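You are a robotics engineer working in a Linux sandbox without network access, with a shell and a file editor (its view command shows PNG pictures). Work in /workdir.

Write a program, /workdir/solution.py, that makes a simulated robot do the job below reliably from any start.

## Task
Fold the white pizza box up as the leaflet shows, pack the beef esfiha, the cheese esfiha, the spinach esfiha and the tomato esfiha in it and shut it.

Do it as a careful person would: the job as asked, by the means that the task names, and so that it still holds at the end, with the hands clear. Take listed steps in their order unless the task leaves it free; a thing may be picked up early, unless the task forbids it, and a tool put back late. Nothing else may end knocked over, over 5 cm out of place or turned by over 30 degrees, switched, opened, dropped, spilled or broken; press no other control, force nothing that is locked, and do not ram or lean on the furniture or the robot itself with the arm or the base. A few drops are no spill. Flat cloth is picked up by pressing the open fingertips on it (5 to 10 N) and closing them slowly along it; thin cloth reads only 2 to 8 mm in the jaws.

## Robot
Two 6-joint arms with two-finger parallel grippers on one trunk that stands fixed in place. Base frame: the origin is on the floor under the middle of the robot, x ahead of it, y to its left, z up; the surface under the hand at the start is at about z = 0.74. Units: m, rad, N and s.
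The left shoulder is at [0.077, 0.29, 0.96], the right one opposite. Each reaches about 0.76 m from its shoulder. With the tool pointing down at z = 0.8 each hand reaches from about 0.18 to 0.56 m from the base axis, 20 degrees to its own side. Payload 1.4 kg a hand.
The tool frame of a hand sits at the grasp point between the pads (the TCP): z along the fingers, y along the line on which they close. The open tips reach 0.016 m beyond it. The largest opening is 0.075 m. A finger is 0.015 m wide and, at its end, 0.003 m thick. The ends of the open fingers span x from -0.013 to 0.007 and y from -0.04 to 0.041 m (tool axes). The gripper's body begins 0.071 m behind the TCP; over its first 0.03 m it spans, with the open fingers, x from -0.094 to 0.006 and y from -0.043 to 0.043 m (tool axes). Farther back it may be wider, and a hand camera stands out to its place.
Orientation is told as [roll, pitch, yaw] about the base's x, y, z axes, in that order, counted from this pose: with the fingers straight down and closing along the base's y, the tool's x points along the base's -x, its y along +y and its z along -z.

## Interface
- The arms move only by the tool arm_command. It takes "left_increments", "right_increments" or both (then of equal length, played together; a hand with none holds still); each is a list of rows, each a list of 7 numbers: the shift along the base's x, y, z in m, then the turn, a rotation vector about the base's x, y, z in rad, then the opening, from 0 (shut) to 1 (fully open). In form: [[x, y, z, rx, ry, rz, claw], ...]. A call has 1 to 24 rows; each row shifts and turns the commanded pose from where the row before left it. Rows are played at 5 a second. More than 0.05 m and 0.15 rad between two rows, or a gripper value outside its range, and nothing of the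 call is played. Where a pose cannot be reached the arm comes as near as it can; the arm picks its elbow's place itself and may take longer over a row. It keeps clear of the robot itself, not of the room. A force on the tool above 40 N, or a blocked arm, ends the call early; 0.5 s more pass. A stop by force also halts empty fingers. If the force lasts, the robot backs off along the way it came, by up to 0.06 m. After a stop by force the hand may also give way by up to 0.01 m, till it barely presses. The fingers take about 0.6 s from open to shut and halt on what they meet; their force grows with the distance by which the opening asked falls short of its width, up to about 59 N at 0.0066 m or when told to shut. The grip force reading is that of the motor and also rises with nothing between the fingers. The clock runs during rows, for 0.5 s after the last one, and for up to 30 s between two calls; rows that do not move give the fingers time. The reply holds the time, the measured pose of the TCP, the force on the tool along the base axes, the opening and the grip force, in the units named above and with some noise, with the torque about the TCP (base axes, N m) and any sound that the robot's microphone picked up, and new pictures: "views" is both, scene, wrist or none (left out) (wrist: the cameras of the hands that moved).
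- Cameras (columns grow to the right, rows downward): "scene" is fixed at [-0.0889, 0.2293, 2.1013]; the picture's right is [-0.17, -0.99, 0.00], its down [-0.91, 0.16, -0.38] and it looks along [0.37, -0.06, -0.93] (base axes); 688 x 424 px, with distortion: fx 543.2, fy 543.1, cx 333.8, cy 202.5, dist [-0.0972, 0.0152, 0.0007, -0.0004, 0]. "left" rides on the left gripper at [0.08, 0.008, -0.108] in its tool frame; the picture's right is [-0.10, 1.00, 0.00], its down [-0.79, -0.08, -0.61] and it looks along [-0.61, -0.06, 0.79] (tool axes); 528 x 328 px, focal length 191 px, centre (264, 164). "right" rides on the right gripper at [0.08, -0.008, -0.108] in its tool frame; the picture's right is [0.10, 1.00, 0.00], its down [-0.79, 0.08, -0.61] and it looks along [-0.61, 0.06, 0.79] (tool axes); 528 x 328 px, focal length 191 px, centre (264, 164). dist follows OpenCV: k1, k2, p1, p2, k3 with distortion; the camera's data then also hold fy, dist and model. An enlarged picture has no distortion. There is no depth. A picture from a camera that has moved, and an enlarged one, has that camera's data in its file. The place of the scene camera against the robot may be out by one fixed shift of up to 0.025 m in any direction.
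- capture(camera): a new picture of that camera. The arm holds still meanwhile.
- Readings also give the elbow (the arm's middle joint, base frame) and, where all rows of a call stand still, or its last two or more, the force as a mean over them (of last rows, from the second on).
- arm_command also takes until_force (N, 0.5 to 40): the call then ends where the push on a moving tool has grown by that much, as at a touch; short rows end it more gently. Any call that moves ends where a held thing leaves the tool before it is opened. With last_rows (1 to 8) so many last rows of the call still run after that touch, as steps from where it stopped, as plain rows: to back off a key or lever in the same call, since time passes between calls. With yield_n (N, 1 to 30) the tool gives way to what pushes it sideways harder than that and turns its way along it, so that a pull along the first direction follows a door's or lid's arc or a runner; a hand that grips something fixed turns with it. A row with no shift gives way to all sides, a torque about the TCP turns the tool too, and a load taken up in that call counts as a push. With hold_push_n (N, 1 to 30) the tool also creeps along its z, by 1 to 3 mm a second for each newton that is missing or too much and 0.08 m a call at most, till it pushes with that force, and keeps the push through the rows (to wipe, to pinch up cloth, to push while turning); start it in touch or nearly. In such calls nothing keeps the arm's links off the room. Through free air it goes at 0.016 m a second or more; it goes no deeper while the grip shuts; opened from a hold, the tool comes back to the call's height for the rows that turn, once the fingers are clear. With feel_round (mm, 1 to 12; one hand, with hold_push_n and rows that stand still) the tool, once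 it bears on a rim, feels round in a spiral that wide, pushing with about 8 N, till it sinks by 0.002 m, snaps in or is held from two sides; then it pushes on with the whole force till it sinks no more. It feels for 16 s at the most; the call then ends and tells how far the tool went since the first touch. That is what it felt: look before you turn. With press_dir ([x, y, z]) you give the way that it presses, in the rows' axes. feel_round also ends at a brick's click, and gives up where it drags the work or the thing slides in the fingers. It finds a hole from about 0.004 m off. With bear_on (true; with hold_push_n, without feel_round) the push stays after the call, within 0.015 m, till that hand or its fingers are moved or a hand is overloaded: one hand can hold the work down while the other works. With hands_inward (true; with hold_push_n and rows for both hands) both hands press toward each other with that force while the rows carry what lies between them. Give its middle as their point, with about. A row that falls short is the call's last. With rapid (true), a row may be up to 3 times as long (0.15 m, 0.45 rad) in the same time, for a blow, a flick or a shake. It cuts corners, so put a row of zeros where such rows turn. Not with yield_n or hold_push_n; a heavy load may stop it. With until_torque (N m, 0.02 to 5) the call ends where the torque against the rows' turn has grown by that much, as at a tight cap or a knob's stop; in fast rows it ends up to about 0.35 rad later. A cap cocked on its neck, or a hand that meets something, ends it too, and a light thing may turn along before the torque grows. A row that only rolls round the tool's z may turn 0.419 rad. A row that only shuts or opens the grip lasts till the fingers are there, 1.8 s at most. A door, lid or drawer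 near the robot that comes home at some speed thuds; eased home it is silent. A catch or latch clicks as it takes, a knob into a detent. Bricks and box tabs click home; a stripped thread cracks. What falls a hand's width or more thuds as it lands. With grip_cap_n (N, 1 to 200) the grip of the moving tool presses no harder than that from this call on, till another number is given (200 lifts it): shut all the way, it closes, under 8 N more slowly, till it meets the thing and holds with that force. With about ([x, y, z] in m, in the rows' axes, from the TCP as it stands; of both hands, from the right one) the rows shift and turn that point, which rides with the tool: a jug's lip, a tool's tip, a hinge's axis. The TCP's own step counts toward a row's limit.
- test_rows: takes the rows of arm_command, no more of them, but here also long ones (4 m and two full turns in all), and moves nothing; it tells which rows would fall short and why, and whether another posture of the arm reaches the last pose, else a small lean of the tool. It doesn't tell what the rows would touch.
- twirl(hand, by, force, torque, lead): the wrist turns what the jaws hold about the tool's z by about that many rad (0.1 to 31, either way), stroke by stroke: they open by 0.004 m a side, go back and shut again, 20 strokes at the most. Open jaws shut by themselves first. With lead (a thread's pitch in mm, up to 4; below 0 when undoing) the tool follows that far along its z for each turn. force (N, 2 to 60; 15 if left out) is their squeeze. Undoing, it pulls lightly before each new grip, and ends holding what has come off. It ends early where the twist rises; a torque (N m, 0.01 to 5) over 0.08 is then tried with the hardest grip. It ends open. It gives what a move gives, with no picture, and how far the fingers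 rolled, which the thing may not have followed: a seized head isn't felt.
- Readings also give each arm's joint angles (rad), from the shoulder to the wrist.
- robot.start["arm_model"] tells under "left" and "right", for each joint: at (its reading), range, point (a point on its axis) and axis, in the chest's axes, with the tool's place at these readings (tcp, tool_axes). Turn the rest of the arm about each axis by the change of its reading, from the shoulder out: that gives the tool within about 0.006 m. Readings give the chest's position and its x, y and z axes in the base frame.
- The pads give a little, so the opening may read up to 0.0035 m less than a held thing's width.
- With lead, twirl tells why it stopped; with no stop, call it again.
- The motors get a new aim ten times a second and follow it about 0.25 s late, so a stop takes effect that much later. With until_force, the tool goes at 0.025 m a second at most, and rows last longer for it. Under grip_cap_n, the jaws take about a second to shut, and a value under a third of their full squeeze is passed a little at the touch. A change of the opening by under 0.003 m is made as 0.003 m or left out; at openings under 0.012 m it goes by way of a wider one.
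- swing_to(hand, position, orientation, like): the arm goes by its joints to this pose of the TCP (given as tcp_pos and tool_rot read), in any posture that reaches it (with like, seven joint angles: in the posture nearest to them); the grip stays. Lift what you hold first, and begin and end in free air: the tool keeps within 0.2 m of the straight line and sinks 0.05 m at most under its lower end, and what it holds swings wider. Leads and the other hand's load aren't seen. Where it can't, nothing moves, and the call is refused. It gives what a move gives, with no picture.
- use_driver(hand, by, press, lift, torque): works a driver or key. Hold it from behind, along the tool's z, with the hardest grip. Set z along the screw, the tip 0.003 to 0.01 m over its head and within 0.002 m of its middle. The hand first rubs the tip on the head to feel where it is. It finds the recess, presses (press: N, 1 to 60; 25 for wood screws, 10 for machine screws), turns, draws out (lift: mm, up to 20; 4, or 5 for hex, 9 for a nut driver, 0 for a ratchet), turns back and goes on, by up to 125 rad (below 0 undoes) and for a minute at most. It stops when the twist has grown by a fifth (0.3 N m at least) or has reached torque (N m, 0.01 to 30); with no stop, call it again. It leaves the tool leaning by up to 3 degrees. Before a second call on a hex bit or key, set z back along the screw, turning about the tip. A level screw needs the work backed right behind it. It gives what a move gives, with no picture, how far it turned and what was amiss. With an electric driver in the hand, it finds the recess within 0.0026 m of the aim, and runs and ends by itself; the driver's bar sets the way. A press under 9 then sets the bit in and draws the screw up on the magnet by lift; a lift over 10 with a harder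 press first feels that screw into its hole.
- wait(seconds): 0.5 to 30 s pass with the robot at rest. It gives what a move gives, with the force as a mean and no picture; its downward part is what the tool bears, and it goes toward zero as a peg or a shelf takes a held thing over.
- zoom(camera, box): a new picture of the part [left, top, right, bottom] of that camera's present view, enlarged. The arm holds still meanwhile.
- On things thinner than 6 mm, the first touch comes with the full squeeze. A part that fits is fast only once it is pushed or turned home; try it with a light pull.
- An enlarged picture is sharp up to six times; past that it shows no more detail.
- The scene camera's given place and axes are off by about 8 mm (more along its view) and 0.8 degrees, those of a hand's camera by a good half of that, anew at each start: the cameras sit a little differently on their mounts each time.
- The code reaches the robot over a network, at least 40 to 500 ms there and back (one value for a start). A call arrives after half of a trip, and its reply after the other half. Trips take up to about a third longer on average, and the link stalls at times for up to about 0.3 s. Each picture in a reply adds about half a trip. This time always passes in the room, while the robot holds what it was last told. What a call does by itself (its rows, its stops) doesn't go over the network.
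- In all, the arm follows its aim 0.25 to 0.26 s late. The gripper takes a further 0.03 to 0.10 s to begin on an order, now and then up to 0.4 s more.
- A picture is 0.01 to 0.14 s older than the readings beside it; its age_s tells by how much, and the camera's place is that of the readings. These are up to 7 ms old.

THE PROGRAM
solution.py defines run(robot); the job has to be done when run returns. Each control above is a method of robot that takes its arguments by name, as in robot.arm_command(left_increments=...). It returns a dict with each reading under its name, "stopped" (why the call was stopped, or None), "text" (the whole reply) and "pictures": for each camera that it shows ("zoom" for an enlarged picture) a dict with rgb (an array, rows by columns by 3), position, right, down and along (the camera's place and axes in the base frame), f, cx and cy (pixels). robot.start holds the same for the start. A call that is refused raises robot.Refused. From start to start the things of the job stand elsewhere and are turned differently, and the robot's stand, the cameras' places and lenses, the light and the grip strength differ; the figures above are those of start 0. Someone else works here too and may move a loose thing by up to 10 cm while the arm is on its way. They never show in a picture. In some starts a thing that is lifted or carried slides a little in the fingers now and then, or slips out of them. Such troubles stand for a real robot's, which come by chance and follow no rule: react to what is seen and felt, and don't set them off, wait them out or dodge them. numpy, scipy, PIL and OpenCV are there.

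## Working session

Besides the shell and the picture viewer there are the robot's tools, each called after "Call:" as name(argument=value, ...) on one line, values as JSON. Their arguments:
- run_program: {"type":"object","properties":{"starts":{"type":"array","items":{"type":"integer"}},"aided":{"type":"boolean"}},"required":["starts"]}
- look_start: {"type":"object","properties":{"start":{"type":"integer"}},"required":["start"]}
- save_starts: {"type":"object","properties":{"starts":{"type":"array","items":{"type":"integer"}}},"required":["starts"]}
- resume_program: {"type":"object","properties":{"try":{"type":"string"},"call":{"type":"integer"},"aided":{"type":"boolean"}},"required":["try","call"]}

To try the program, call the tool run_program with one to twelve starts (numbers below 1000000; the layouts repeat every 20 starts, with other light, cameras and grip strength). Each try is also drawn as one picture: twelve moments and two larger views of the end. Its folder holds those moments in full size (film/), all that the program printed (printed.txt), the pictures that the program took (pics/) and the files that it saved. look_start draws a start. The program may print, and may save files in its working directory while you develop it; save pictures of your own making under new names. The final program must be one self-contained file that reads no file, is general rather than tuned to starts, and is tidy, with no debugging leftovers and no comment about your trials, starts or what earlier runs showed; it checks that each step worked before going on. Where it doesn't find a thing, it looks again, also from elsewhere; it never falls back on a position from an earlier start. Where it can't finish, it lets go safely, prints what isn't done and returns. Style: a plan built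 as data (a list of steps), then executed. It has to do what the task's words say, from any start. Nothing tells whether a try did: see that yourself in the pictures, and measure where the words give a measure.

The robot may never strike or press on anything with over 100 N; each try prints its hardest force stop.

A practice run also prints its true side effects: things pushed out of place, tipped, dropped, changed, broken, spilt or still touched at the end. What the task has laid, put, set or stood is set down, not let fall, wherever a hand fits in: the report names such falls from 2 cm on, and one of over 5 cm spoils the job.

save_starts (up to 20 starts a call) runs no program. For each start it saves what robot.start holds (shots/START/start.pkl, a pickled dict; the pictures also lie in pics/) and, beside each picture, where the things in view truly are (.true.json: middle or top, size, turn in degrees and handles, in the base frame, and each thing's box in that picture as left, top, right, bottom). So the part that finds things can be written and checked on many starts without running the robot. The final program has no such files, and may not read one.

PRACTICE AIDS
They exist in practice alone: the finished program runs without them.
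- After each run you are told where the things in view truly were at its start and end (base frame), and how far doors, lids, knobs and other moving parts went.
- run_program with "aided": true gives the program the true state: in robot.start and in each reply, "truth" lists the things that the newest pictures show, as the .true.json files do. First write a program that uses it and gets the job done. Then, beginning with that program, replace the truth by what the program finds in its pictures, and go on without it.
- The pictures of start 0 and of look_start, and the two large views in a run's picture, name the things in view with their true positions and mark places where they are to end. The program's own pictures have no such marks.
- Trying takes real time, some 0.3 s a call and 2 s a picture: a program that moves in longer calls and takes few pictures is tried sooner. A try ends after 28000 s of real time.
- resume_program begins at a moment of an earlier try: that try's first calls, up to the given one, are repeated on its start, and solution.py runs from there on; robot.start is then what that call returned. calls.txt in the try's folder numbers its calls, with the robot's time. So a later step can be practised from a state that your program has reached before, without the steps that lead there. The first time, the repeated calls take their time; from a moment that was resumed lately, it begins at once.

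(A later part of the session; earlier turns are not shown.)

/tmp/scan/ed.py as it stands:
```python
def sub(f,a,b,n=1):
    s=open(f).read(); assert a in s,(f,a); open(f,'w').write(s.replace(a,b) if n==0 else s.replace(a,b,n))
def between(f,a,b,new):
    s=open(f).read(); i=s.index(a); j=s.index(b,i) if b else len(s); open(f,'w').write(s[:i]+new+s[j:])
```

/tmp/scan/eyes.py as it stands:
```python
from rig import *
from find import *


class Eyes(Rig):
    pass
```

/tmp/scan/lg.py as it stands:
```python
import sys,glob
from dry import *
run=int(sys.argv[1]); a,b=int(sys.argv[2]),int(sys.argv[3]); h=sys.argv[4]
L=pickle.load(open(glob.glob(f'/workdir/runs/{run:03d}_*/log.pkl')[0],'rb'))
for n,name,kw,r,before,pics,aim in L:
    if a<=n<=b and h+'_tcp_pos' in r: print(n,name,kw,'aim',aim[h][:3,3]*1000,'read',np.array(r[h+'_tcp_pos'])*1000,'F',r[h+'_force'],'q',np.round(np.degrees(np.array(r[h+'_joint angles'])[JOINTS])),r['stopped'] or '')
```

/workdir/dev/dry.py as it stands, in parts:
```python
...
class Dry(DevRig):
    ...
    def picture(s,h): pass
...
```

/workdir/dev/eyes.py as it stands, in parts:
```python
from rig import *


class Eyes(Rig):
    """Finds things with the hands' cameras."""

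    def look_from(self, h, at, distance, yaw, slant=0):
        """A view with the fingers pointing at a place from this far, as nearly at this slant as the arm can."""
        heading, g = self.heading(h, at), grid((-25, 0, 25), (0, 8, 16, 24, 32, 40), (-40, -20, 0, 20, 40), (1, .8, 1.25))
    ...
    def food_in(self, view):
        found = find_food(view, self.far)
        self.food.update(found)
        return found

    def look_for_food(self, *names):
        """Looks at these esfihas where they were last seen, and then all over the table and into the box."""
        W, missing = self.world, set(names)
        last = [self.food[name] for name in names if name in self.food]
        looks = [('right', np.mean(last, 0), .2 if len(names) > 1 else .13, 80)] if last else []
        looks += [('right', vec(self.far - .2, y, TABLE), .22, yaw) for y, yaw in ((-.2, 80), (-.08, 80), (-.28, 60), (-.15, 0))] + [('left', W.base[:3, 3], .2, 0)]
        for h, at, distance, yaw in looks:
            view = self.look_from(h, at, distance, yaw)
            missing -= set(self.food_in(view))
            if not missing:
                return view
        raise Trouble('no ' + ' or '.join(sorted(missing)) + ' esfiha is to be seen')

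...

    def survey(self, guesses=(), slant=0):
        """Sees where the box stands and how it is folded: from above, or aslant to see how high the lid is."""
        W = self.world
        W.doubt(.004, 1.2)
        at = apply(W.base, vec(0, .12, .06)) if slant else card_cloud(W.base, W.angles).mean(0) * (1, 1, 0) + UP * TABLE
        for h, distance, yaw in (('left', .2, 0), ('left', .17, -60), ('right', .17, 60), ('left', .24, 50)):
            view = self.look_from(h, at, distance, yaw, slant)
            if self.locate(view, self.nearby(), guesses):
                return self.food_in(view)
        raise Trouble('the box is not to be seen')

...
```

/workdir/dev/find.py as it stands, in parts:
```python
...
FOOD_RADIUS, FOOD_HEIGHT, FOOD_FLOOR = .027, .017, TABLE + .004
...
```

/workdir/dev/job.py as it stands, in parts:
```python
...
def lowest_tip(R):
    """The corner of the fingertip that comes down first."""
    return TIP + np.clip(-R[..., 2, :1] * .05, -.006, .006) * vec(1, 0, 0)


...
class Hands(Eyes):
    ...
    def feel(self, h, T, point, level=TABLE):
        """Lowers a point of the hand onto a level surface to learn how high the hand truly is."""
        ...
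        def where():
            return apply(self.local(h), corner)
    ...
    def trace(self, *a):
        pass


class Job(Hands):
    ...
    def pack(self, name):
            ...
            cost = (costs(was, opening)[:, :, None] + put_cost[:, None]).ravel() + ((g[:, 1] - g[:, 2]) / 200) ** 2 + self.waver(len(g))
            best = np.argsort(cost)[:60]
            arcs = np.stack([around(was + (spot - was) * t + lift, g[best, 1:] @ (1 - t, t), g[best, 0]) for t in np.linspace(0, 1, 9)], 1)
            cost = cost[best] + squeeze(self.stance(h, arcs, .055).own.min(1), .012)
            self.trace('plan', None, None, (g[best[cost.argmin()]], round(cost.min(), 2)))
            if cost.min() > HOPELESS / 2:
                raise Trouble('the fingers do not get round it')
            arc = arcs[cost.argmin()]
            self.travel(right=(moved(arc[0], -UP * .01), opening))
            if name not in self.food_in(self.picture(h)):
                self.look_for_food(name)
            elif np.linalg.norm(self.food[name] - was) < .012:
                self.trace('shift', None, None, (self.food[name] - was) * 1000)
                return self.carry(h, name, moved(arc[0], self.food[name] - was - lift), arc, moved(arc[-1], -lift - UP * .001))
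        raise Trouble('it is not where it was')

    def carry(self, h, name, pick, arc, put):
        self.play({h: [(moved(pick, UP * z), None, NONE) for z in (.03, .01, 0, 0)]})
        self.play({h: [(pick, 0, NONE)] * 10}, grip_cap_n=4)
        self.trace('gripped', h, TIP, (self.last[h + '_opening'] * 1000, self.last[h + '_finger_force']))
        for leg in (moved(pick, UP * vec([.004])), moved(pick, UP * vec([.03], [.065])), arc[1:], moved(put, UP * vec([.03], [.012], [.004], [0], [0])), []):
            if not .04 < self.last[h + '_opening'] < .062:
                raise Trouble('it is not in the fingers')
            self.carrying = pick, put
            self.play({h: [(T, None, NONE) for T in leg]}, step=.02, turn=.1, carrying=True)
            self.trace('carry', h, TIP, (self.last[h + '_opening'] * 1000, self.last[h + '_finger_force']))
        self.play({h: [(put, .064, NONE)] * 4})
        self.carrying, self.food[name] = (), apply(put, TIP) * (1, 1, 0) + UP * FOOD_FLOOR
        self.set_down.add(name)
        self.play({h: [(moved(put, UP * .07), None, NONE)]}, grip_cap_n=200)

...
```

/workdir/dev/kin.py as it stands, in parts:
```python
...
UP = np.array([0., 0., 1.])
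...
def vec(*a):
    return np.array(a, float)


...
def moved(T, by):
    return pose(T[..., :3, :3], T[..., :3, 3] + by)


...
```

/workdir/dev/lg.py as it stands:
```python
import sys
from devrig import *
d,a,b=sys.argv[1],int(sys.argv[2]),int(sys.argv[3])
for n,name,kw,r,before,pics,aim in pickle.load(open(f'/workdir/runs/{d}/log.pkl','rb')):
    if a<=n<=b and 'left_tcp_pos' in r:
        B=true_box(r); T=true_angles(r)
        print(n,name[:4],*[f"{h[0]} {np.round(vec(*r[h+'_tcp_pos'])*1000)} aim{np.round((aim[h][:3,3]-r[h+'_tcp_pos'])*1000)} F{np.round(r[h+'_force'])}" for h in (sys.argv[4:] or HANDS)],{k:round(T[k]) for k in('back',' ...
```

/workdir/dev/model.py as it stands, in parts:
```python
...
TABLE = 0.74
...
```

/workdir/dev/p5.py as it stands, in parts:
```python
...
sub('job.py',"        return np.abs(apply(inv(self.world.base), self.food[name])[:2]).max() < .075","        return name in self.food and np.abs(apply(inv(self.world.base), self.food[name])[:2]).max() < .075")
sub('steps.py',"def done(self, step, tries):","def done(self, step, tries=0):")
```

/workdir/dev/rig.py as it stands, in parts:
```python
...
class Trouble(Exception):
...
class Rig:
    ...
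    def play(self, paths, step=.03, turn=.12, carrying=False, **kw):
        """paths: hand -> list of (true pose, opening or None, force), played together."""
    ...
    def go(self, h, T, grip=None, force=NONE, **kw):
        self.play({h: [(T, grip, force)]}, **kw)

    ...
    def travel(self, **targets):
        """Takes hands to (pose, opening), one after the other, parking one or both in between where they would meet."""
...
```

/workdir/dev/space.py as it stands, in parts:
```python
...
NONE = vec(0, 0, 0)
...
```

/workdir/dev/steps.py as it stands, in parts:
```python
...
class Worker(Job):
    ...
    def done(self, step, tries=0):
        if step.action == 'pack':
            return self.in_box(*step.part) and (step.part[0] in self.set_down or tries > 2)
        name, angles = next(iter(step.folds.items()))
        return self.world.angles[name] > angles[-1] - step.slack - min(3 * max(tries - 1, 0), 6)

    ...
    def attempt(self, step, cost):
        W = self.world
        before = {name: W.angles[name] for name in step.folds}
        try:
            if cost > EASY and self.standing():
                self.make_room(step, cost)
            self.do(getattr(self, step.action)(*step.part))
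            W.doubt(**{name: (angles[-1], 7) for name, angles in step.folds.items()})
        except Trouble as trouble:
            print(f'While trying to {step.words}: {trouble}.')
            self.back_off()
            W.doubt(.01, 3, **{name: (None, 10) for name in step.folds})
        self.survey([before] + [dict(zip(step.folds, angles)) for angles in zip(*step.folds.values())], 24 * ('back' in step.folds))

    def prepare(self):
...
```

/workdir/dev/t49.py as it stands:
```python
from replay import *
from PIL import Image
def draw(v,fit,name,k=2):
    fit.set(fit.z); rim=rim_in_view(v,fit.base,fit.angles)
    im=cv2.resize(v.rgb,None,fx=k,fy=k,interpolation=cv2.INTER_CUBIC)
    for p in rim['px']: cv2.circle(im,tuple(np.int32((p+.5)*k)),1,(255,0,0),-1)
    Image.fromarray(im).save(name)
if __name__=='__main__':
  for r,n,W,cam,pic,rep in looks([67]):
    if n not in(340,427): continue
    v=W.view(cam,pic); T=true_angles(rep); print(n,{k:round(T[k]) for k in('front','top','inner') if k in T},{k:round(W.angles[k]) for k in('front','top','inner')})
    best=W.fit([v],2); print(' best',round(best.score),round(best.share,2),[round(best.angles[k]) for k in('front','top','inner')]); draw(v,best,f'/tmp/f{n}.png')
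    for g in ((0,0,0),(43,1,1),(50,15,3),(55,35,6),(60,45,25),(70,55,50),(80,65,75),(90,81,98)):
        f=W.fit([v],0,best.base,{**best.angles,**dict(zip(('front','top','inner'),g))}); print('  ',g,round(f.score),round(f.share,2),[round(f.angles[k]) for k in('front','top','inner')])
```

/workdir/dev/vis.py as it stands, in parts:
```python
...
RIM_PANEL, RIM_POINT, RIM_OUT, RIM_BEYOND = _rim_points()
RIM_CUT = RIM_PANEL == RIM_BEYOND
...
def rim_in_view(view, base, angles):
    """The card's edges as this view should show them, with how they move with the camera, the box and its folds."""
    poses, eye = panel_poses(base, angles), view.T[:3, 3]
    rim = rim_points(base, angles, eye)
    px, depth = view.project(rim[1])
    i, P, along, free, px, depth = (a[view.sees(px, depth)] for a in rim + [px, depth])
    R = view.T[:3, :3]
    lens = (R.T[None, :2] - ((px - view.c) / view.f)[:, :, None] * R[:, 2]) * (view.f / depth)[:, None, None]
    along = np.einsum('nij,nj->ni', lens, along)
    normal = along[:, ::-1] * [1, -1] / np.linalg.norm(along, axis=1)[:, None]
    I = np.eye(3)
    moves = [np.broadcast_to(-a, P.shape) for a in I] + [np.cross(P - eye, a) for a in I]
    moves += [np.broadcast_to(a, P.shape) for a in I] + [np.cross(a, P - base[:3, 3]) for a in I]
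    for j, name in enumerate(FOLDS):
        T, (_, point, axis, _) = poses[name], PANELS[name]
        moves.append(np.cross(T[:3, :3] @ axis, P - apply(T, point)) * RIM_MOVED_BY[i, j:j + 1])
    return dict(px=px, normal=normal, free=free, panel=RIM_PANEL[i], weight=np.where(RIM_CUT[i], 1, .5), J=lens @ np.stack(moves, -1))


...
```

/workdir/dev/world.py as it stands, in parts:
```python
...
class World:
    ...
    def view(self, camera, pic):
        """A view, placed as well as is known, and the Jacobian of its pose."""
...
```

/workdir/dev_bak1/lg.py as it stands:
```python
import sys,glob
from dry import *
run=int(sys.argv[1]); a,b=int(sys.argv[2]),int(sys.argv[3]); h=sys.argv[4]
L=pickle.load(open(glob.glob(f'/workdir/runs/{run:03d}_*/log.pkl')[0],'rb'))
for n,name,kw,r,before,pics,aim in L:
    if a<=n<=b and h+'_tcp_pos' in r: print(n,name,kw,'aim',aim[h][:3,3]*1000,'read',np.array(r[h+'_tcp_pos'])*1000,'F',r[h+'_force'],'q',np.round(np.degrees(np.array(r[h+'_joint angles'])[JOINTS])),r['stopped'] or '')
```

```bash
cd /workdir/dev; cat space.py find.py devrig.py devlib.py; cat e21.py e22.py e23.py
```

```text
from world import *

TIP = vec(0, 0, .016)
WIDE = .075
NONE = vec(0, 0, 0)
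STIFFNESS = vec(165, 305, 280, 15.5, 14, 10)
# Balls (link, x, y, z, radius in mm) that stand for an upright arm and its hand; those off the middle plane come in pairs.
BALLS = [(1, 0, 0, 0, 56), (1, 0, 0, 90, 42), (1, 0, 0, 180, 42), (2, -1, 0, 270, 71), (2, -51, 0, 351, 42), (2, -55, 0, 448, 35),
         (2, -59, 0, 509, 50), (3, -122, 0, 558, 34), (3, -125, 0, 592, 33), (3, -139, 15, 579, 19), (4, -64, 0, 573, 32), (4, -63, 0, 595, 33),
         (5, -42, 0, -95, 26), (5, -45, 32, -70, 20), (5, -90, 57, -59, 6), (5, 0, 57, -61, 8), (5, -95, 12, -82, 6), (5, 86, 0, -120, 24),
         (5, 41, 0, -114, 12), (6, -53, 23, -51, 7), (6, -20, 6, -30, 12), (6, -1, 3, 0, 10)]
BALLS = np.array([(j, x, s * y, z, r) for j, x, y, z, r in BALLS for s in ((1, -1) if y else (1,))]) / (1, 1000, 1000, 1000, 1000)
LINK, RADIUS = BALLS[:, 0].astype(int), BALLS[:, 4]


def other(h):
    return HANDS[h == 'left']


def hand_points(opening, step=.011):
    """Points on the skin of a hand, in tool coordinates."""
    pts = []
    for part in hand_shapes(opening):
        for a, b, c in part[ConvexHull(part).simplices]:
            n = int(max(np.linalg.norm(e) for e in (a - b, b - c, c - a)) / step) + 1
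            pts += [a + (b - a) * i / n + (c - a) * j / n for i in range(n + 1) for j in range(n + 1 - i)]
    pts = np.array(pts)
    return pts[np.unique(np.round(pts / step), axis=0, return_index=True)[1]]


def _card_points(step=.005):
    pts = {}
    for name, (_, _, _, outline) in PANELS.items():
        lo, hi = outline.min(0) + 1e-4, outline.max(0) - 1e-4
        flat = grid(*[np.linspace(a, b, int((b - a) / step) + 2) for a, b in zip(lo, hi)], [0])
        pts[name] = flat[inside(outline, flat)]
    return pts


CARD_POINTS = _card_points()


def card_cloud(base, angles, leave=()):
    poses = panel_poses(base, angles)
    return np.vstack([apply(poses[k], pts) for k, pts in CARD_POINTS.items() if k not in leave])


def pressing(world, h, q, force):
    """The joint angles to ask for so that the soft arm truly stands at q and there presses with its fingertips."""
    ch, told = world.chain[h], world.command_for(h, q)
    if force.any():
        told += (ch.jacobian(q, apply(ch.forward(q), TIP))[..., :3, :] * force[..., None]).sum(-2) / STIFFNESS
    return told


class Stance:
    """An arm at some true tool poses (or true joint angles): how much room it has there, in m."""

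    def __init__(self, world, h, T=None, opening=0., q=None, force=NONE):
        ch = world.chain[h]
        q, spare = ch.solve(T) if q is None else (q, np.inf)
        told = pressing(world, h, q, force)
        self.q, self.T, self.opening = q, ch.forward(q), opening
        limits = .1 * np.minimum(told - ch.range[:, 0], ch.range[:, 1] - told).min(-1)
        self.reach = np.minimum(np.minimum(spare, ch.solve(ch.forward(told))[1]), limits)
        F = ch.frames(np.stack([q, told]))
        links = [f @ inv(upright) @ pose(p=ch.stack[1]) for f, upright in zip(F, ch.upright[:5])] + [F[5] @ ch.tool] * 2
        balls = BALLS[:, 1:4] + np.outer((LINK == 6) * np.sign(BALLS[:, 2]), (0, opening / 2, 0))
        self.balls = np.concatenate([apply(link, balls[LINK == j]) for j, link in enumerate(links)], -2)
        wrist, r = self.balls[..., LINK > 2, :], RADIUS[LINK > 2]
        platform = np.linalg.norm(wrist - np.clip(wrist, *PLATFORM[:2]), axis=-1) - PLATFORM[2]
        shoulder = np.linalg.norm(wrist[..., None, :] - self.balls[..., None, :2, :], axis=-1) - RADIUS[:2]
        pedestal = np.linalg.norm(wrist - np.clip(wrist, ch.points[0] * (1, 1, 0) + UP * .87, ch.points[0] * (1, 1, 0) + UP), axis=-1) - .048
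        self.body = (np.minimum(np.minimum(platform, pedestal), shoulder.min(-1)) - r).min((0, -1)) - .004
        self.own = np.minimum(self.reach, self.body)

    def part(self, which):
        some = copy(self)
        some.T, some.balls = self.T[which], self.balls[:, which]
        return some

    def gap_to_arm(self, arm):
        """The least gap to the other arm, over all of that arm's poses."""
        gaps = []
        for mine, theirs in zip(self.balls, arm.balls):
            b = theirs.reshape(-1, 3)
            d = np.sqrt(np.maximum(dot(mine, mine)[..., None] + dot(b, b) - 2 * mine @ b.T, 0))
            gaps.append(((d - np.resize(RADIUS, len(b))).min(-1) - RADIUS).min(-1))
        return np.minimum(*gaps) - .005

    def gap_to_things(self, cloud, tips=.025, most=.03):
        """The least gap to a cloud of points and, but for the fingertips, to the table."""
        skin = hand_skin(round(self.opening, 3))
        pts = apply(self.T, skin)
        gap = (pts[..., skin[:, 2] < TIP[2] - tips, 2] - TABLE - CARD).min(-1, initial=most)
        arm, r = self.balls[0][..., (LINK > 1) & (LINK < 5), :], RADIUS[(LINK > 1) & (LINK < 5)]
        gap = np.minimum(gap, (arm[..., 2] - r - TABLE).min(-1))
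        if cloud.n:
            gap = np.minimum(gap, cloud.query(pts, distance_upper_bound=most)[0].min(-1) - .003)
            gap = np.minimum(gap, (cloud.query(arm, distance_upper_bound=.1)[0] - r).min(-1))
        return np.minimum(gap, most)


hand_skin = lru_cache(None)(hand_points)


def squeeze(gap, wanted):
    """A cost that rises as a gap falls under what is wanted, steeply once it is gone."""
    return np.maximum(1 - gap / wanted, 0) ** 2 + np.maximum(-gap, 0) * 1000
from space import *

FOOD_RADIUS, FOOD_HEIGHT, FOOD_FLOOR = .027, .017, TABLE + .004
# Each filling's red less green and green less blue, as shares of the crust's red less blue. Glare leaves these as they are.
FILLINGS = {'beef': (.4, .1), 'cheese': (.3, 1), 'spinach': (-.4, .45), 'tomato': (1.15, .1)}
FOOD_POINTS = np.vstack([spin(UP, np.arange(0, 360, 15)) @ vec(r, 0, FOOD_HEIGHT) for r in (.009, .018, FOOD_RADIUS)])
TRAY = vec(.15, .0775)
TRAY_CORNERS = vec((1, 1, 1), (-1, 1, 1), (-1, -1, 1), (1, -1, 1)) * (*TRAY, .006)
TRAY_SIDES = np.roll(TRAY_CORNERS, -1, 0) - TRAY_CORNERS
TRAY_RIM = (TRAY_CORNERS[:, None] + TRAY_SIDES[:, None] * np.linspace(.01, .99, 30)[:, None]).reshape(-1, 3)


def brightening(views, xs, things):
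    """How much brighter the bare table gets at each x, for each y in each view; nan where it is not seen."""
    ys, steps = np.arange(-.35, .62, .005), []
    bare = cKDTree(things[:, :2]).query(grid(xs, ys), distance_upper_bound=.012)[0].reshape(len(xs), -1) > 1
    for v in views:
        (before, seen), (behind, seen_too) = (v.from_above(xs + d, ys, TABLE) for d in (-.005, .005))
        steps.append(np.where(seen & seen_too & bare, np.clip(np.log((behind.mean(2) + 10) / (before.mean(2) + 10)), -.7, .7), np.nan))
    return np.hstack(steps)


def foot_of_stands(views, card):
    """Where the bright leaflets rise from the table behind the card, or None."""
    xs = np.arange(card[:, 0].max() - .01, .95, .002)
    steps = brightening(views, xs, card)
    step = np.nansum(steps, 1) / (np.isfinite(steps).sum(1) + 25)
    return xs[step.argmax()] if step.max() > .15 else None


def table_edge(views, things, far):
    """Where the table's top follows on its dark front; the robot's own front if no edge is to be seen."""
    xs = np.arange(.17, far - .3, .002)
    steps = brightening(views, xs, things)
    nearly = maximum_filter1d(np.nan_to_num(steps), 5, axis=0)
    step = vec(*(np.percentile(row[seen], 35) if seen.sum() > 30 else 0 for row, seen in zip(nearly, np.isfinite(steps))))
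    return xs[step > .9 * step.max()].mean() if step.max() > .305 else PLATFORM[1][0]


def find_food(view, far):
    """The esfihas that a view shows whole and not too aslant: filling -> place. They are the round blots of colour of their size."""
    step = .0015
    xs, ys = np.arange(.1, far + .04, step), np.arange(-.55, .45, step)
    rgb, seen = view.from_above(xs, ys, FOOD_FLOOR + FOOD_HEIGHT * .55)
    light = rgb.sum(2)
    rgb = (rgb + 4) / np.median(rgb[seen & (light >= np.percentile(light[seen], 80))] + 4, axis=0)
    blots = binary_fill_holes(cv2.morphologyEx(np.uint8((rgb.min(2) < .7 * rgb.max(2)) & seen), cv2.MORPH_CLOSE, np.ones((5, 5))))
    offsets = grid(*[np.arange(-25, 26)] * 2).reshape(51, 51, 2) * step
    r = np.linalg.norm(offsets, axis=2) / FOOD_RADIUS
    disc, round_it = r < .95, (r > 1.15) & (r < 1.35)
    match = cv2.filter2D(np.float32(blots), -1, np.float32(disc / disc.sum() - round_it / round_it.sum()))[25:-25, 25:-25]
    found = {}
    while match.max() > .6:
        i, j = np.unravel_index(match.argmax(), match.shape)
        match[max(i - 25, 0):i + 26, max(j - 25, 0):j + 26] = 0
        patch = np.s_[i:i + 51, j:j + 51]
        off = offsets[blots[patch] & (r < 1.3)].mean(0)
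        at = np.r_[off + (xs[i + 25], ys[j + 25]), FOOD_FLOOR]
        ray = unit(at - view.T[:3, 3])
        on_top = np.linalg.norm(offsets - off + ray[:2] / ray[2] * FOOD_HEIGHT * .4, axis=2) / FOOD_RADIUS
        filling, crust = (np.median(rgb[patch][part], axis=0) for part in (on_top < .55, (on_top > .8) & (on_top < .97)))
        if seen[patch][r < 1].mean() > .93 and ray[2] < -.6 and .65 < crust[1] / crust[0] < 1 and crust[2] < .9 * crust[1]:
            hue = -np.diff(filling) / (crust[0] - crust[2])
            found.setdefault(min(FILLINGS, key=lambda k: np.linalg.norm(hue - FILLINGS[k])), at)
    return found


def find_tray(view, food):
    """The tray's pose: where its outline lies best on the view's edges, under the esfihas."""
    g = grid(*[np.arange(-.09, .091, .006)] * 2, np.radians(np.arange(-90, 90, 3)))
    places = box_pose(*(g + np.r_[food.mean(0)[:2], 0]).T)
    places = places[(np.abs(apply(inv(places), food)[..., :2]) < TRAY - .02).all((1, 2))]
    return best_places(view, places, TRAY_RIM, np.repeat(TRAY_SIDES, 30, 0), np.zeros(120, bool), .008, 1)[0] if len(places) else None
from devlib import *
from steps import *
import pickle, os, time
np.set_printoptions(linewidth=200, suppress=True, precision=1, legacy='1.25')
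class DevRig(Worker):
    mute=('prise','felt','in','rise','roll','down','carry','tuck','home','twisted','over','see','locate','tips','place')
    cheat=loud=False
    def __init__(self, robot, resume=None):
        self.log=[]; self.spent={}; self.n=0; self.known={}; self.out=open('trace.txt','w'); self.brief=open('brief.txt','w')
        if resume:
            d=pickle.load(open(resume,'rb'))
            class Fake: start=d['start']
            Job.__init__(self,Fake); self.robot=robot; self.start=d['start']
            for k,v in d['world'].items(): setattr(self.world,k,v)
            for k,v in d['rig'].items():
                if k not in('mute','things','carrying','loud'): setattr(self,k,v)
            if 'left_tcp_pos' in robot.start: self.last=robot.start; self.world.note(robot.start)
        else:
            Job.__init__(self,robot); self.start=robot.start
        self.reply=robot.start; self.t0=time.time()
    def p(self,*a,quiet=False):
        print(*a,file=self.out,flush=True)
        if not quiet: print(*a,file=self.brief,flush=True)
        if str(a[0]).startswith(('GAVE','TIME')) or self.loud and not quiet: print(*a)
    def mark(self,name):
        w={k:v for k,v in vars(self.world).items() if k not in('chain',)}
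        r={k:v for k,v in vars(self).items() if k not in('brief','spent','robot','world','log','start','out','reply','last','t0')}
        pickle.dump(dict(start=self.start,world=w,rig=r),open(f'state_{self.n}.pkl','wb')); self.p(f'== {name} @{self.n} {time.time()-self.t0:.0f}s')
    def call(self,name,**kw):
        W=self.world
        before=dict(x=W.x.copy(),P=W.P.astype('f4'),base=W.base.copy(),angles=dict(W.angles),seen_at=dict(W.seen_at)) if name in('capture','zoom') else None
        t=time.time(); r=Job.call(self,name,**kw); self.n+=1; self.spent[name]=self.spent.get(name,0)+time.time()-t
        self.log.append((self.n,name,{k:v for k,v in kw.items() if 'incr' not in k},{k:v for k,v in r.items() if k!='pictures'},before,r.get('pictures'),{h:a.copy() for h,a in self.aim.items()}))
        self.reply=r
        if r.get('stopped'): self.p('STOP',self.n,r['stopped'][:90])
        for line in r['text'].split('\n'):
            if any(w in line.lower() for w in('sound','click','thud','heard','out of reach')): self.p('HEARD',self.n,line.replace('hand out of reach, approached as far as the arm can','')[:100],quiet='reach' in line)
        for k,x in things(r).items():
            if 'esfiha' in k or k=='white pizza box':
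                c=vec(*x['centre']); d=c-self.known.get(k,c); self.known[k]=c
                if np.linalg.norm(d)>.012: self.p('MOVED',self.n,k[:11],np.round(d*1000),quiet=bool(self.carrying))
        return r
    def tip(self,h,point=TIP):
        return apply(inv(self.world.base)@self.tool(h),point)*1000+[0,0,1.5]
    def angs(self):
        old=getattr(self,'_angs',{}); new=true_angles(self.reply); ch={k:a for k,a in new.items() if abs(a-old.get(k,0))>1}
        self._angs={**old,**ch}; return ' '.join('%s=%d'%(k,round(a)) for k,a in ch.items())
    def off(self):
        B=true_box(self.reply); W=self.world
        return '' if B is None else np.r_[(W.base-B)[:2,3]*1000,np.degrees(rotvec(W.base[:3,:3]@B[:3,:3].T)[2])]
    def trace(self,tag,h,point,extra):
        q=tag in self.mute
        if tag=='food': extra=' '.join('%s%s'%(k[0],np.round((p-self.known.get(k+' esfiha',p))[:2]*1000)) for k,p in self.food.items())
        if tag=='table': extra='%.3f %.3f'%extra
        if h is None: self.p(self.n,tag,extra,self.off() if tag in('see','locate') else '',quiet=q); return
        self.p(self.n,tag,h[0],self.tip(h,point),'F',np.round(self.world.base[:3,:3].T@self.last[h+'_force']),extra,self.angs(),self.off(),quiet=q)
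    def survey(self,*a):
        r=Worker.survey(self,*a); W=self.world
        old=getattr(self,'_told',{}); T=true_angles(self.reply) or W.angles
        self.p(self.n,'box',np.round(np.r_[W.base[:2,3]*1000,np.degrees(rotvec(W.base[:3,:3])[2])]),self.off(),' '.join('%s=%d(%+d)'%(k,round(a),round(W.angles[k]-a)) for k,a in T.items() if abs(a-old.get(k,0))>2 or abs(W.angles[k]-a)>6)); self._told={**old,**T}
        if self.cheat: sync(self)
        return r
    def attempt(self,step,cost):
        self.mark(f'{step.words} {cost:.1f}'); Worker.attempt(self,step,cost)
    def go_on(self,first=None,last=99):
        try:
            if first is None: self.prepare()
            for stage in PLAN[first or 0:last]: self.take(stage)
            self.mark('end')
        except Trouble as e: self.p('GAVE UP',e)
        finally: self.save()
    def back_off(self):
        import sys; self.p(self.n,'BACK OFF',str(sys.exc_info()[1])[:80]); Worker.back_off(self)
    def save(self):
        self.p('TIME %.0f cpu %.0f sim %.0f'%(time.time()-self.t0,time.process_time(),self.last['time_s']),{k:round(v) for k,v in self.spent.items()})
        pickle.dump(self.log,open('log.pkl','wb'))
def sync(A):
    B=true_box(A.reply)
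    if B is not None: A.world.base=B
    A.world.angles.update(true_angles(A.reply))
def resumed(robot,run,n=None):
    import glob
    files=glob.glob(f'/workdir/runs/{run:03d}_*/state_{n if n else "*"}.pkl'); q=np.r_[robot.start['left_joint angles'],robot.start['right_joint angles']]
    def far(f):
        w=pickle.load(open(f,'rb'))['world']['q']; return np.abs(np.r_[w['left'],w['right']]-q[JOINTS+[7+j for j in JOINTS]]).max()
    f=min(files,key=far); A=DevRig(robot,resume=f); A.p('from',f,round(far(f),3)); A.angs(); return A
from world import *
TN={'left side':'sideN','right side':'sideF','left front ear':'fearN','right front ear':'fearF','left back ear':'bearN','right back ear':'bearF','front wall':'front','wall top':'top','inner wall':'inner','back wall':'back','lid':'lid','left lid wing':'wingN','right lid wing':'wingF','lid flap':'flap'}
def things(r):
    t=r.get('truth') or []
    return {x['name']:x for x in (t['things'] if isinstance(t,dict) else t)}
def true_angles(r):
    return {TN.get(k[16:],k[16:]):x['now'] for k,x in things(r).items() if 'now' in x}
def true_box(r):
    T=things(r)
    if 'white pizza box' not in T: return None
    b=T['white pizza box']; src=[[0,0]]; dst=[b['centre'][:2]]
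    for k,p in (('left side',(-.0915,0)),('right side',(.0915,0)),('front wall',(0,-.0966)),('back wall',(0,.0966))):
        if 'white pizza box '+k in T: src.append(p); dst.append(T['white pizza box '+k]['pivot'][:2])
    src=np.array(src,float); dst=np.array(dst); yaw=np.radians(b['yaw'])
    if len(src)>2:
        a=src-src.mean(0); c=dst-dst.mean(0)
        yaw=np.arctan2((a[:,0]*c[:,1]-a[:,1]*c[:,0]).sum(),(a*c).sum())
    t=dst.mean(0)-rot([0,0,yaw])[:2,:2]@src.mean(0)
    return box_pose(t[0],t[1],yaw)
def draw(fit_or_view, base=None, angles=None, found=None):
    v=fit_or_view; im=v.rgb.copy()
    im[v.hidden]=im[v.hidden]//2+np.uint8([0,0,60])
    rim=rim_in_view(v,base,angles)
    if len(rim['px']):
        off,clear=edge_offsets(v,rim,2)
        for p,o,c in zip(rim['px'],off,clear):
            cv2.circle(im,tuple(np.int32(np.round(p))),1,(0,220,0) if c>.3 and abs(o)<1.2 else (255,0,0),-1)
    return im
def sheet(ims,cols,path='/tmp/a.png',w=None):
    h,w0=ims[0].shape[:2]; w=w or w0; h=h*w//w0
    ims=[cv2.resize(i,(w,h),interpolation=cv2.INTER_AREA) for i in ims]
    while len(ims)%cols: ims.append(0*ims[0])
    cv2.imwrite(path,np.vstack([np.hstack(ims[i:i+cols]) for i in range(0,len(ims),cols)])[...,::-1])
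def run(robot):
    DevRig(robot).go_on()
def run(robot):
    A=resumed(robot,69); A.loud=True; A.mute=tuple(m for m in A.mute if m not in('roll','down'))
    A.attempt(PLAN[2][0],0); A.save()
LOOKS=[('left',.2,.04,.2,0,0),('left',.12,.06,.17,0,24),('left',.12,.06,.14,0,40),('right',0,.03,.14,80,32),('right',.1,.06,.17,40,24),('left',.15,.06,.17,-40,24)]
def looks(A):
    W=A.world
    T=true_angles(A.reply); W.angles.update(T); print({k:round(T[k]) for k in ('back','lid','flap') if k in T})
    for h,v,z,d,yaw,slant in LOOKS:
        try:
            view=A.look_from(h,apply(W.base,vec(0,v,z)),d,yaw,slant)
            print(A.n,np.round(apply(inv(W.base),view.T[:3,3])*1000),np.round(view.T[:3,2],2))
        except Trouble as e: print(e)
def run(robot):
    A=resumed(robot,73); A.loud=True
    looks(A); A.attempt(PLAN[5][0],0); looks(A); A.attempt(PLAN[7][0],0); looks(A)
    A.save()
```

```bash
cd /workdir; python3 - <<'E'
import json,glob,numpy as np
for s in range(20):
    T={}
    for f in glob.glob(f'shots/{s}/pics/*scene*.true.json')+glob.glob(f'shots/{s}/*scene*.true.json'):
        t=json.load(open(f)); t=t['things'] if isinstance(t,dict) else t
        for x in t: T[x['name']]=x
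    P=np.array([x['centre'][:2] for k,x in T.items() if 'esfiha' in k])
    tr=[x for k,x in T.items() if 'tray' in k]
    print(s,len(P),'x %.2f..%.2f y %.2f..%.2f'%(P[:,0].min(),P[:,0].max(),P[:,1].min(),P[:,1].max()),[ (np.round(x['centre'][:2],2).tolist(),round(x['yaw'])) for x in tr])
E
cat dev/t67.py | head -40; cat dev/t60.py | head -30
```

```text
0 5 x 0.32..0.51 y -0.23..-0.13 [([0.41, -0.18], -78)]
1 5 x 0.28..0.43 y -0.33..-0.18 [([0.35, -0.26], -150)]
2 5 x 0.26..0.43 y -0.27..-0.14 [([0.34, -0.2], 109)]
3 5 x 0.42..0.60 y -0.27..-0.15 [([0.51, -0.21], 107)]
4 5 x 0.24..0.44 y -0.15..-0.08 [([0.34, -0.11], -86)]
5 5 x 0.34..0.56 y -0.17..-0.10 [([0.45, -0.13], 78)]
6 5 x 0.42..0.63 y -0.22..-0.16 [([0.52, -0.19], -97)]
7 5 x 0.29..0.50 y -0.16..-0.08 [([0.4, -0.12], 68)]
8 5 x 0.36..0.51 y -0.37..-0.22 [([0.44, -0.3], 120)]
9 5 x 0.38..0.56 y -0.26..-0.16 [([0.47, -0.21], -77)]
10 4 x 0.47..0.67 y -0.18..-0.10 []
11 5 x 0.41..0.60 y -0.23..-0.13 [([0.5, -0.18], -76)]
12 5 x 0.41..0.60 y -0.18..-0.11 [([0.5, -0.14], -84)]
13 5 x 0.27..0.45 y -0.25..-0.14 [([0.36, -0.2], -74)]
14 5 x 0.38..0.55 y -0.26..-0.14 [([0.46, -0.2], -71)]
15 5 x 0.36..0.56 y -0.26..-0.20 [([0.46, -0.23], 90)]
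16 5 x 0.41..0.61 y -0.20..-0.13 [([0.51, -0.16], 93)]
17 5 x 0.25..0.46 y -0.23..-0.16 [([0.36, -0.2], -97)]
18 5 x 0.30..0.51 y -0.29..-0.22 [([0.4, -0.25], -102)]
19 5 x 0.36..0.56 y -0.23..-0.17 [([0.46, -0.2], -87)]
from t49 import *
import sys
ims=[]
for d in sorted(glob.glob('/workdir/runs/076_*'))+sorted(glob.glob('/workdir/runs/073_*')):
  B=open(d+'/brief.txt').read().split('\n'); want={}; cur=None
  for l in B:
    if l.startswith('=='): cur=l
    m=re.match(r'(\d+) box',l)
    if m and cur and ' ear' in cur: want[cur]=int(m[1])
  first={}
  for c,n in want.items(): first.setdefault(c.split(' ear')[0],n)
  out=d[14:]
  L={x[1]:x for x in looks_in(d)}
  for c,N in first.items():
    r,n,W,cam,pic,rep=L[N]; name=('f' if 'front' in c else 'b')+'ear'+('N' if 'near' in c else 'F')
    v=W.view(cam,pic); best=W.fit([v],2)
    sc=[[W.fit([v],t,best.base,{**best.angles,name:a}).score for a in (0,22,45,68,89)] for t in (0,1)]
    out+=f' | {name} {best.share:.2f} {round(max(sc[0][:4])-best.score)} {round(max(sc[1][:4])-best.score)} {round(sc[1][4]-best.score)}'
    if (d[-2:],N) in (('39',257),('21',190),('31',235),('26',223)): draw(v,best,f'/tmp/f{d[-2:]}.png')
  print(out,flush=True)
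from devrig import *
S=pickle.load(open('/tmp/food.pkl','rb')); E={}; bad=0
for d,n,cam,v,far,K,inview in S:
    for k,at in find_food(v,far).items():
        e=(at-K[k])[:2]*1000
        if np.linalg.norm(e)>25: print('wrong',d,n,k,e)
        else: E.setdefault((d,cam),[]).append(e)
print(' '.join('%s%s%s'%(d[9:],c[0],np.round(np.std(e,0),1)) for (d,c),e in E.items()))
```

```bash
cd /workdir/dev; cat ed.py; python3 - <<'E'
from ed import *
sub('vis.py',"""    return dict(px=px, normal=normal, free=free, panel=RIM_PANEL[i], weight=np.where(RIM_CUT[i], 1, .5), J=lens @ np.stack(moves, -1))""",
"""    crowd = cKDTree(px).query_ball_point(px, .003 * view.f / depth, return_length=True)
    return dict(px=px, normal=normal, free=free, panel=RIM_PANEL[i], weight=np.where(RIM_CUT[i], 1, .5) / crowd, J=lens @ np.stack(moves, -1))""")
sub('eyes.py',"""        looks += [('right', vec(self.far - .2, y, TABLE), .22, yaw) for y, yaw in ((-.2, 80), (-.08, 80), (-.28, 60), (-.15, 0))] + [('left', W.base[:3, 3], .2, 0)]
""","""        looks += [('right', vec(self.far - x, y, TABLE), .22, yaw) for x, y, yaw in FOOD_LOOKS] + [('left', W.base[:3, 3], .2, 0)]
""")
sub('eyes.py',"""from rig import *

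""","""from rig import *

# Where to look for the esfihas: how far before the stands, y, and the hand's yaw.
FOOD_LOOKS = (.2, -.2, 80), (.2, -.32, 70), (.2, -.08, 80), (.17, -.25, 0), (.31, -.25, 0), (.25, -.42, 50)
# Where to look at the box from: the hand, its distance and its yaw.
BOX_LOOKS = ('left', .2, 0), ('left', .17, -60), ('right', .17, 60), ('left', .24, 50)

""")
E
cat t49.py | head -30; cat replay.py
```

```text
def sub(f,a,b,n=1):
    s=open(f).read(); assert a in s,(f,a); open(f,'w').write(s.replace(a,b) if n==0 else s.replace(a,b,n))
def between(f,a,b,new):
    s=open(f).read(); i=s.index(a); j=s.index(b,i) if b else len(s); open(f,'w').write(s[:i]+new+s[j:])
from replay import *
from PIL import Image
def draw(v,fit,name,k=2):
    fit.set(fit.z); rim=rim_in_view(v,fit.base,fit.angles)
    im=cv2.resize(v.rgb,None,fx=k,fy=k,interpolation=cv2.INTER_CUBIC)
    for p in rim['px']: cv2.circle(im,tuple(np.int32((p+.5)*k)),1,(255,0,0),-1)
    Image.fromarray(im).save(name)
if __name__=='__main__':
  for r,n,W,cam,pic,rep in looks([67]):
    if n not in(340,427): continue
    v=W.view(cam,pic); T=true_angles(rep); print(n,{k:round(T[k]) for k in('front','top','inner') if k in T},{k:round(W.angles[k]) for k in('front','top','inner')})
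    best=W.fit([v],2); print(' best',round(best.score),round(best.share,2),[round(best.angles[k]) for k in('front','top','inner')]); draw(v,best,f'/tmp/f{n}.png')
    for g in ((0,0,0),(43,1,1),(50,15,3),(55,35,6),(60,45,25),(70,55,50),(80,65,75),(90,81,98)):
        f=W.fit([v],0,best.base,{**best.angles,**dict(zip(('front','top','inner'),g))}); print('  ',g,round(f.score),round(f.share,2),[round(f.angles[k]) for k in('front','top','inner')])
from devrig import *
import glob, copy
def looks(runs):
    for r in runs:
        for d in sorted(glob.glob(f'/workdir/runs/{r:03d}_*')):
            yield from looks_in(d,r)
def looks_in(d,r=0):
    if not os.path.exists(d+'/log.pkl'): return
    S=sorted(glob.glob(d+'/state_*.pkl'))
    s=int(d.split('start')[1]); start=pickle.load(open(S[0],'rb'))['start'] if S else pickle.load(open(f'/workdir/shots/{s}/start.pkl','rb'))
    last=None
    for e in pickle.load(open(d+'/log.pkl','rb')):
        n,name,kw,rep,before,pics=e[:6]
        if 'left_tcp_pos' in rep: last=rep
        if name=='capture' and before is not None and last is not None:
            W=World(start); W.note(last)
            for k,v in before.items(): setattr(W,k,copy.deepcopy(v))
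            W.P=W.P.astype(float)
            yield r,n,W,kw['camera'],pics[kw['camera']],rep
```

```bash
cd /workdir/dev; python3 - <<'E'
from ed import *
sub('eyes.py',"def survey(self, guesses=(), slant=0):","def survey(self, guesses=(), slant=0, first=0):")
sub('eyes.py',"for h, distance, yaw in (('left', .2, 0), ('left', .17, -60), ('right', .17, 60), ('left', .24, 50)):","for h, distance, yaw in BOX_LOOKS[first:] + BOX_LOOKS[:first]:")
sub('steps.py',"""        self.survey([before] + [dict(zip(step.folds, angles)) for angles in zip(*step.folds.values())], 24 * ('back' in step.folds))
""","""        guesses, slant = [before] + [dict(zip(step.folds, angles)) for angles in zip(*step.folds.values())], 24 * ('back' in step.folds)
        self.survey(guesses, slant)
        if step.folds and not self.done(step):
            self.survey(guesses, slant, 1 + self.failures % 3)
""")
between('job.py',"            self.travel(right=(moved(arc[0], -UP * .01), opening))","    def carry(","""            self.travel(right=(moved(arc[0], -UP * .01), opening))
            if (pick := self.close_in(h, name, moved(arc[0], -lift))) is not None:
                return self.carry(h, name, pick, arc, moved(arc[-1], -lift - UP * .001))
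        raise Trouble('it is not where it was')

    def close_in(self, h, name, pick):
        \"\"\"Comes down to just over an esfiha, looking on the way. Gives the pose in which to grip it, or None if it has been moved.\"\"\"
        for height, most in ((.023, .012), (None, .007)):
            was = self.food[name]
            if name not in self.food_in(self.picture(h)):
                self.look_for_food(name)
                return None
            self.trace('shift', None, None, (self.food[name] - was) * 1000)
            if np.linalg.norm(self.food[name] - was) > most:
                return None
            pick = moved(pick, self.food[name] - was)
            if height:
                self.go(h, moved(pick, UP * height))
        return pick

""")
sub('job.py',"""        self.play({h: [(moved(pick, UP * z), None, NONE) for z in (.03, .01, 0, 0)]})
""","""        self.go(h, moved(pick, UP * .008))
        self.feel(h, pick, lowest_tip(pick[:3, :3]), FOOD_FLOOR)
        self.play({h: [(pick, None, NONE)] * 2})
""")
E
python3 lg.py 076_start37 1 1 | head -3; grep -n -A14 'pack the beef' ../runs/076_start37/trace.txt | cut -c1-170 | head -50
```

```text
1 arm_ l [266.  62. 996.] aim[0. 0. 0.] F[ 0.  0. -0.] r [ 272. -420.  963.] aim[ 0. -1.  1.] F[ 2. -0.  1.] {'back': 0} 
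289:== pack the beef esfiha 0.1 @568 1520s
290-572 plan (array([ 24.,  60., -10.]), 0.73) 
291-575 shift [-2.6  2.5  0. ] 
292-STOP 577 stopped in row 1 (right hand): the force on the tool passed its limit at 40 N (the reading
293-577 BACK OFF stopped in row 1 (right hand): the force on the tool passed its limit at 40 N (t
294-586 locate (0.77, 106) [-10.3  -2.8  -0.2]
295-586 box [369.  56.  -7.] [-9.9 -4.8 -0.2] 
296:== pack the beef esfiha 0.1 @586 1550s
297-590 plan (array([ 24.,  60., -10.]), 0.92) 
298-593 shift [-3.6  3.2  0. ] 
299-STOP 594 stopped in row 4 (right hand): the force on the tool passed its limit at 40 N (the reading
300-594 BACK OFF stopped in row 4 (right hand): the force on the tool passed its limit at 40 N (t
301-603 locate (0.79, 110) [-9.9 -4.8 -0.2]
302-603 box [369.  56.  -7.] [-9.8 -4.5 -0.3] 
303:== pack the beef esfiha 0.1 @603 1579s
304-607 plan (array([ 24.,  60., -30.]), 1.02) 
305-610 shift [-3.1  2.3  0. ] 
306-STOP 611 stopped in row 4 (right hand): the force on the tool passed its limit at 40 N (the reading
307-611 BACK OFF stopped in row 4 (right hand): the force on the tool passed its limit at 40 N (t
308-620 locate (0.76, 104) [-9.8 -4.5 -0.3]
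309-620 box [370.  57.  -7.] [-9.2 -4.4 -0.2] 
310:== pack the beef esfiha 2.1 @620 1607s
311-620 place (array([360.,  95.,   0.]), 0.1) 
312-620 plan (0.02, 'right', 'sideN', array([0., 0., 0.])) 
313-625 see (0.78, 45) [-9.3 -4.3 -0.3]
314-627 pinched r [-91.8  -1.6  23.8] F [ 0.  0. -0.] 2.5 back=29 [-9.8 -3.9 -0.4]
315-MOVED 628 white pizza [-12.  38.   0.]
316-634 locate (0.7, 77) [-9.1 -3.9 -0.4]
317-634 box [359.  95.   0.] [-8.7 -4.6 -0.1] 
318-638 plan (array([ 24.,  60., -20.]), 0.88) 
319-641 shift [-3.   2.4  0. ] 
320-STOP 643 stopped in row 1 (right hand): the force on the tool passed its limit at 40 N (the reading
321-643 BACK OFF stopped in row 1 (right hand): the force on the tool passed its limit at 40 N (t
322-652 locate (0.69, 76) [-8.7 -4.6 -0.1]
323-652 box [359.  95.   0.] [-8.7 -4.7 -0.1] 
324:== pack the beef esfiha 0.1 @652 1667s
325-656 plan (array([ 24.,  50., -20.]), 0.7) 
326-659 shift [-2.9  3.2  0. ] 
327-STOP 660 stopped in row 4 (right hand): the force on the tool passed its limit at 40 N (the reading
328-660 BACK OFF stopped in row 4 (right hand): the force on the tool passed its limit at 40 N (t
329-668 locate (0.71, 78) [-8.7 -4.7 -0.1]
330-668 box [359.  95.   0.] [-8.8 -4.4 -0.1] 
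331:== pack the beef esfiha 0.1 @668 1694s
332-672 plan (array([24., 60.,  0.]), 0.62) 
333-675 shift [-3.4  2.4  0. ] 
334-677 gripped r [-118.5 -295.4    9.9] F [-2. -1. 12.] (52.400000000000006, 2.8) flap=69 [-9.2 -4.4  0.2]
335-678 carry r [-119.4 -295.4   11.9] F [ 0. -1. -1.] (52.400000000000006, 3.5)  [-9.2 -4.4  0.2]
336-MOVED 679 beef esfiha [-1.  1. 59.]
337-679 carry r [-119.4 -294.6   72.4] F [ 1. -0. -2.] (52.400000000000006, 3.8)  [-9.2 -4.4  0.2]
338-MOVED 680 beef esfiha [156. 348.   6.]
```

```bash
cd /workdir/dev; cat lg.py; grep -A22 'far front ear' ../runs/076_start20/trace.txt | cut -c1-190 | head -48
```

```text
import sys
from devrig import *
d,a,b=sys.argv[1],int(sys.argv[2]),int(sys.argv[3])
for n,name,kw,r,before,pics,aim in pickle.load(open(f'/workdir/runs/{d}/log.pkl','rb')):
    if a<=n<=b and 'left_tcp_pos' in r:
        B=true_box(r); T=true_angles(r)
        print(n,name[:4],*[f"{h[0]} {np.round(vec(*r[h+'_tcp_pos'])*1000)} aim{np.round((aim[h][:3,3]-r[h+'_tcp_pos'])*1000)} F{np.round(r[h+'_force'])}" for h in (sys.argv[4:] or HANDS)],{k:round(T[k]) for k in('back','lid') if k in T},(r['stopped'] or '')[:20])
== fold in the far front ear 0.9 @158 414s
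158 plan ('left', [0.88, 30.0], array([  0.,   0.,  20., 164.]), array([ -50. , -176.6])) 
163 see (0.83, 80) [-6.2  1.8  0.5]
166 felt r [ -59.7 -176.7    4.2] F [ 0. -0.  8.] [8.  6.5 1.1] fearN=-14 sideN=87 [-4.1  1.4  0.5]
169 see (0.84, 85) [-4.4  0.8  0.6]
170 pinched l [  88.5 -126.9   28.1] F [-3.  2.  0.] 2.0 fearF=6 [-4.5  1.4  0.6]
MOVED 172 white pizza [31.  5.  0.]
173 twisted l [ 85.4 -73.6  29. ] F [-1. -5.  3.]  fearF=140 inner=1 sideF=88 front=-3 bearN=-14 [-36.1  -3.8  12.7]
182 locate (0.89, 170) [-32.5  -5.2  11.1]
182 box [404. 258.  -8.] [-3.   2.4  0.8] fearF=80(-5)
== fold in the far front ear 0.4 @182 503s
182 plan ('left', [0.51, 30.0], array([  0., -12.,   5., 164.]), array([ -59.6, -171.6])) 
186 see (0.87, 72) [-3.   2.4  0.8]
190 felt r [ -55.3 -178.7    2.9] F [2. 1. 7.] [12.   7.3 -1.7] inner=0 fearF=80 front=-1 sideF=87 [-3.3  2.9  0.9]
193 see (0.88, 73) [-3.7  1.7  0.7]
194 pinched l [ 59.  -98.6  30.6] F [1. 0. 1.] 2.0  [-3.4  2.5  0.7]
196 twisted l [ 80.3 -64.6  29.7] F [-2. -4.  3.]  fearF=154 [-8.4  2.3  2.1]
204 locate (0.87, 171) [-8.4  2.1  2.1]
204 box [408. 259.  -9.] [-4.8  2.4  0.4] fearF=89(+0)
== fold in the near front ear 0.4 @204 575s
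204 plan ('left', [0.41, 30.0], array([  0., -12., -10., 164.]), array([  60., -172.])) 
208 see (0.81, 35) [-4.8  2.4  0.4]
212 felt r [  59.4 -177.4    2.1] F [3. 4. 7.] [12.   6.8 -2.6] fearF=89 [-8.6  1.   0.3]
215 see (0.83, 43) [-8.7  0.9  0.2]
216 pinched l [-104.5 -124.3   28.4] F [0. 0. 0.] 2.0 fearN=-24 front=1 back=-2 [-8.8  0.9  0.3]
219 twisted l [-79.5 -56.6  28.5] F [-0. -0.  3.]  fearN=160 sideN=89 front=0 back=0 [-8.4  1.1  0.3]
227 locate (0.87, 174) [-8.6  0.9  0.3]
227 box [406. 260. -10.] [-6.2  3.   0.3] fearN=90(-1)
== fold in the near back ear 0.1 @227 665s
227 plan ('left', [0.08, 30.0], array([  1.,   0., -10., 164.]), array([   2.7, -125.4])) 
231 see (0.86, 70) [-6.2  3.   0.3]
235 felt r [   0.1 -126.8    4.2] F [ 0.  2. 13.] [12.  10.3  1.8] fearN=90 sideN=87 [-9.   4.2  0.3]
238 see (0.89, 78) [-9.   4.3  0.4]
```

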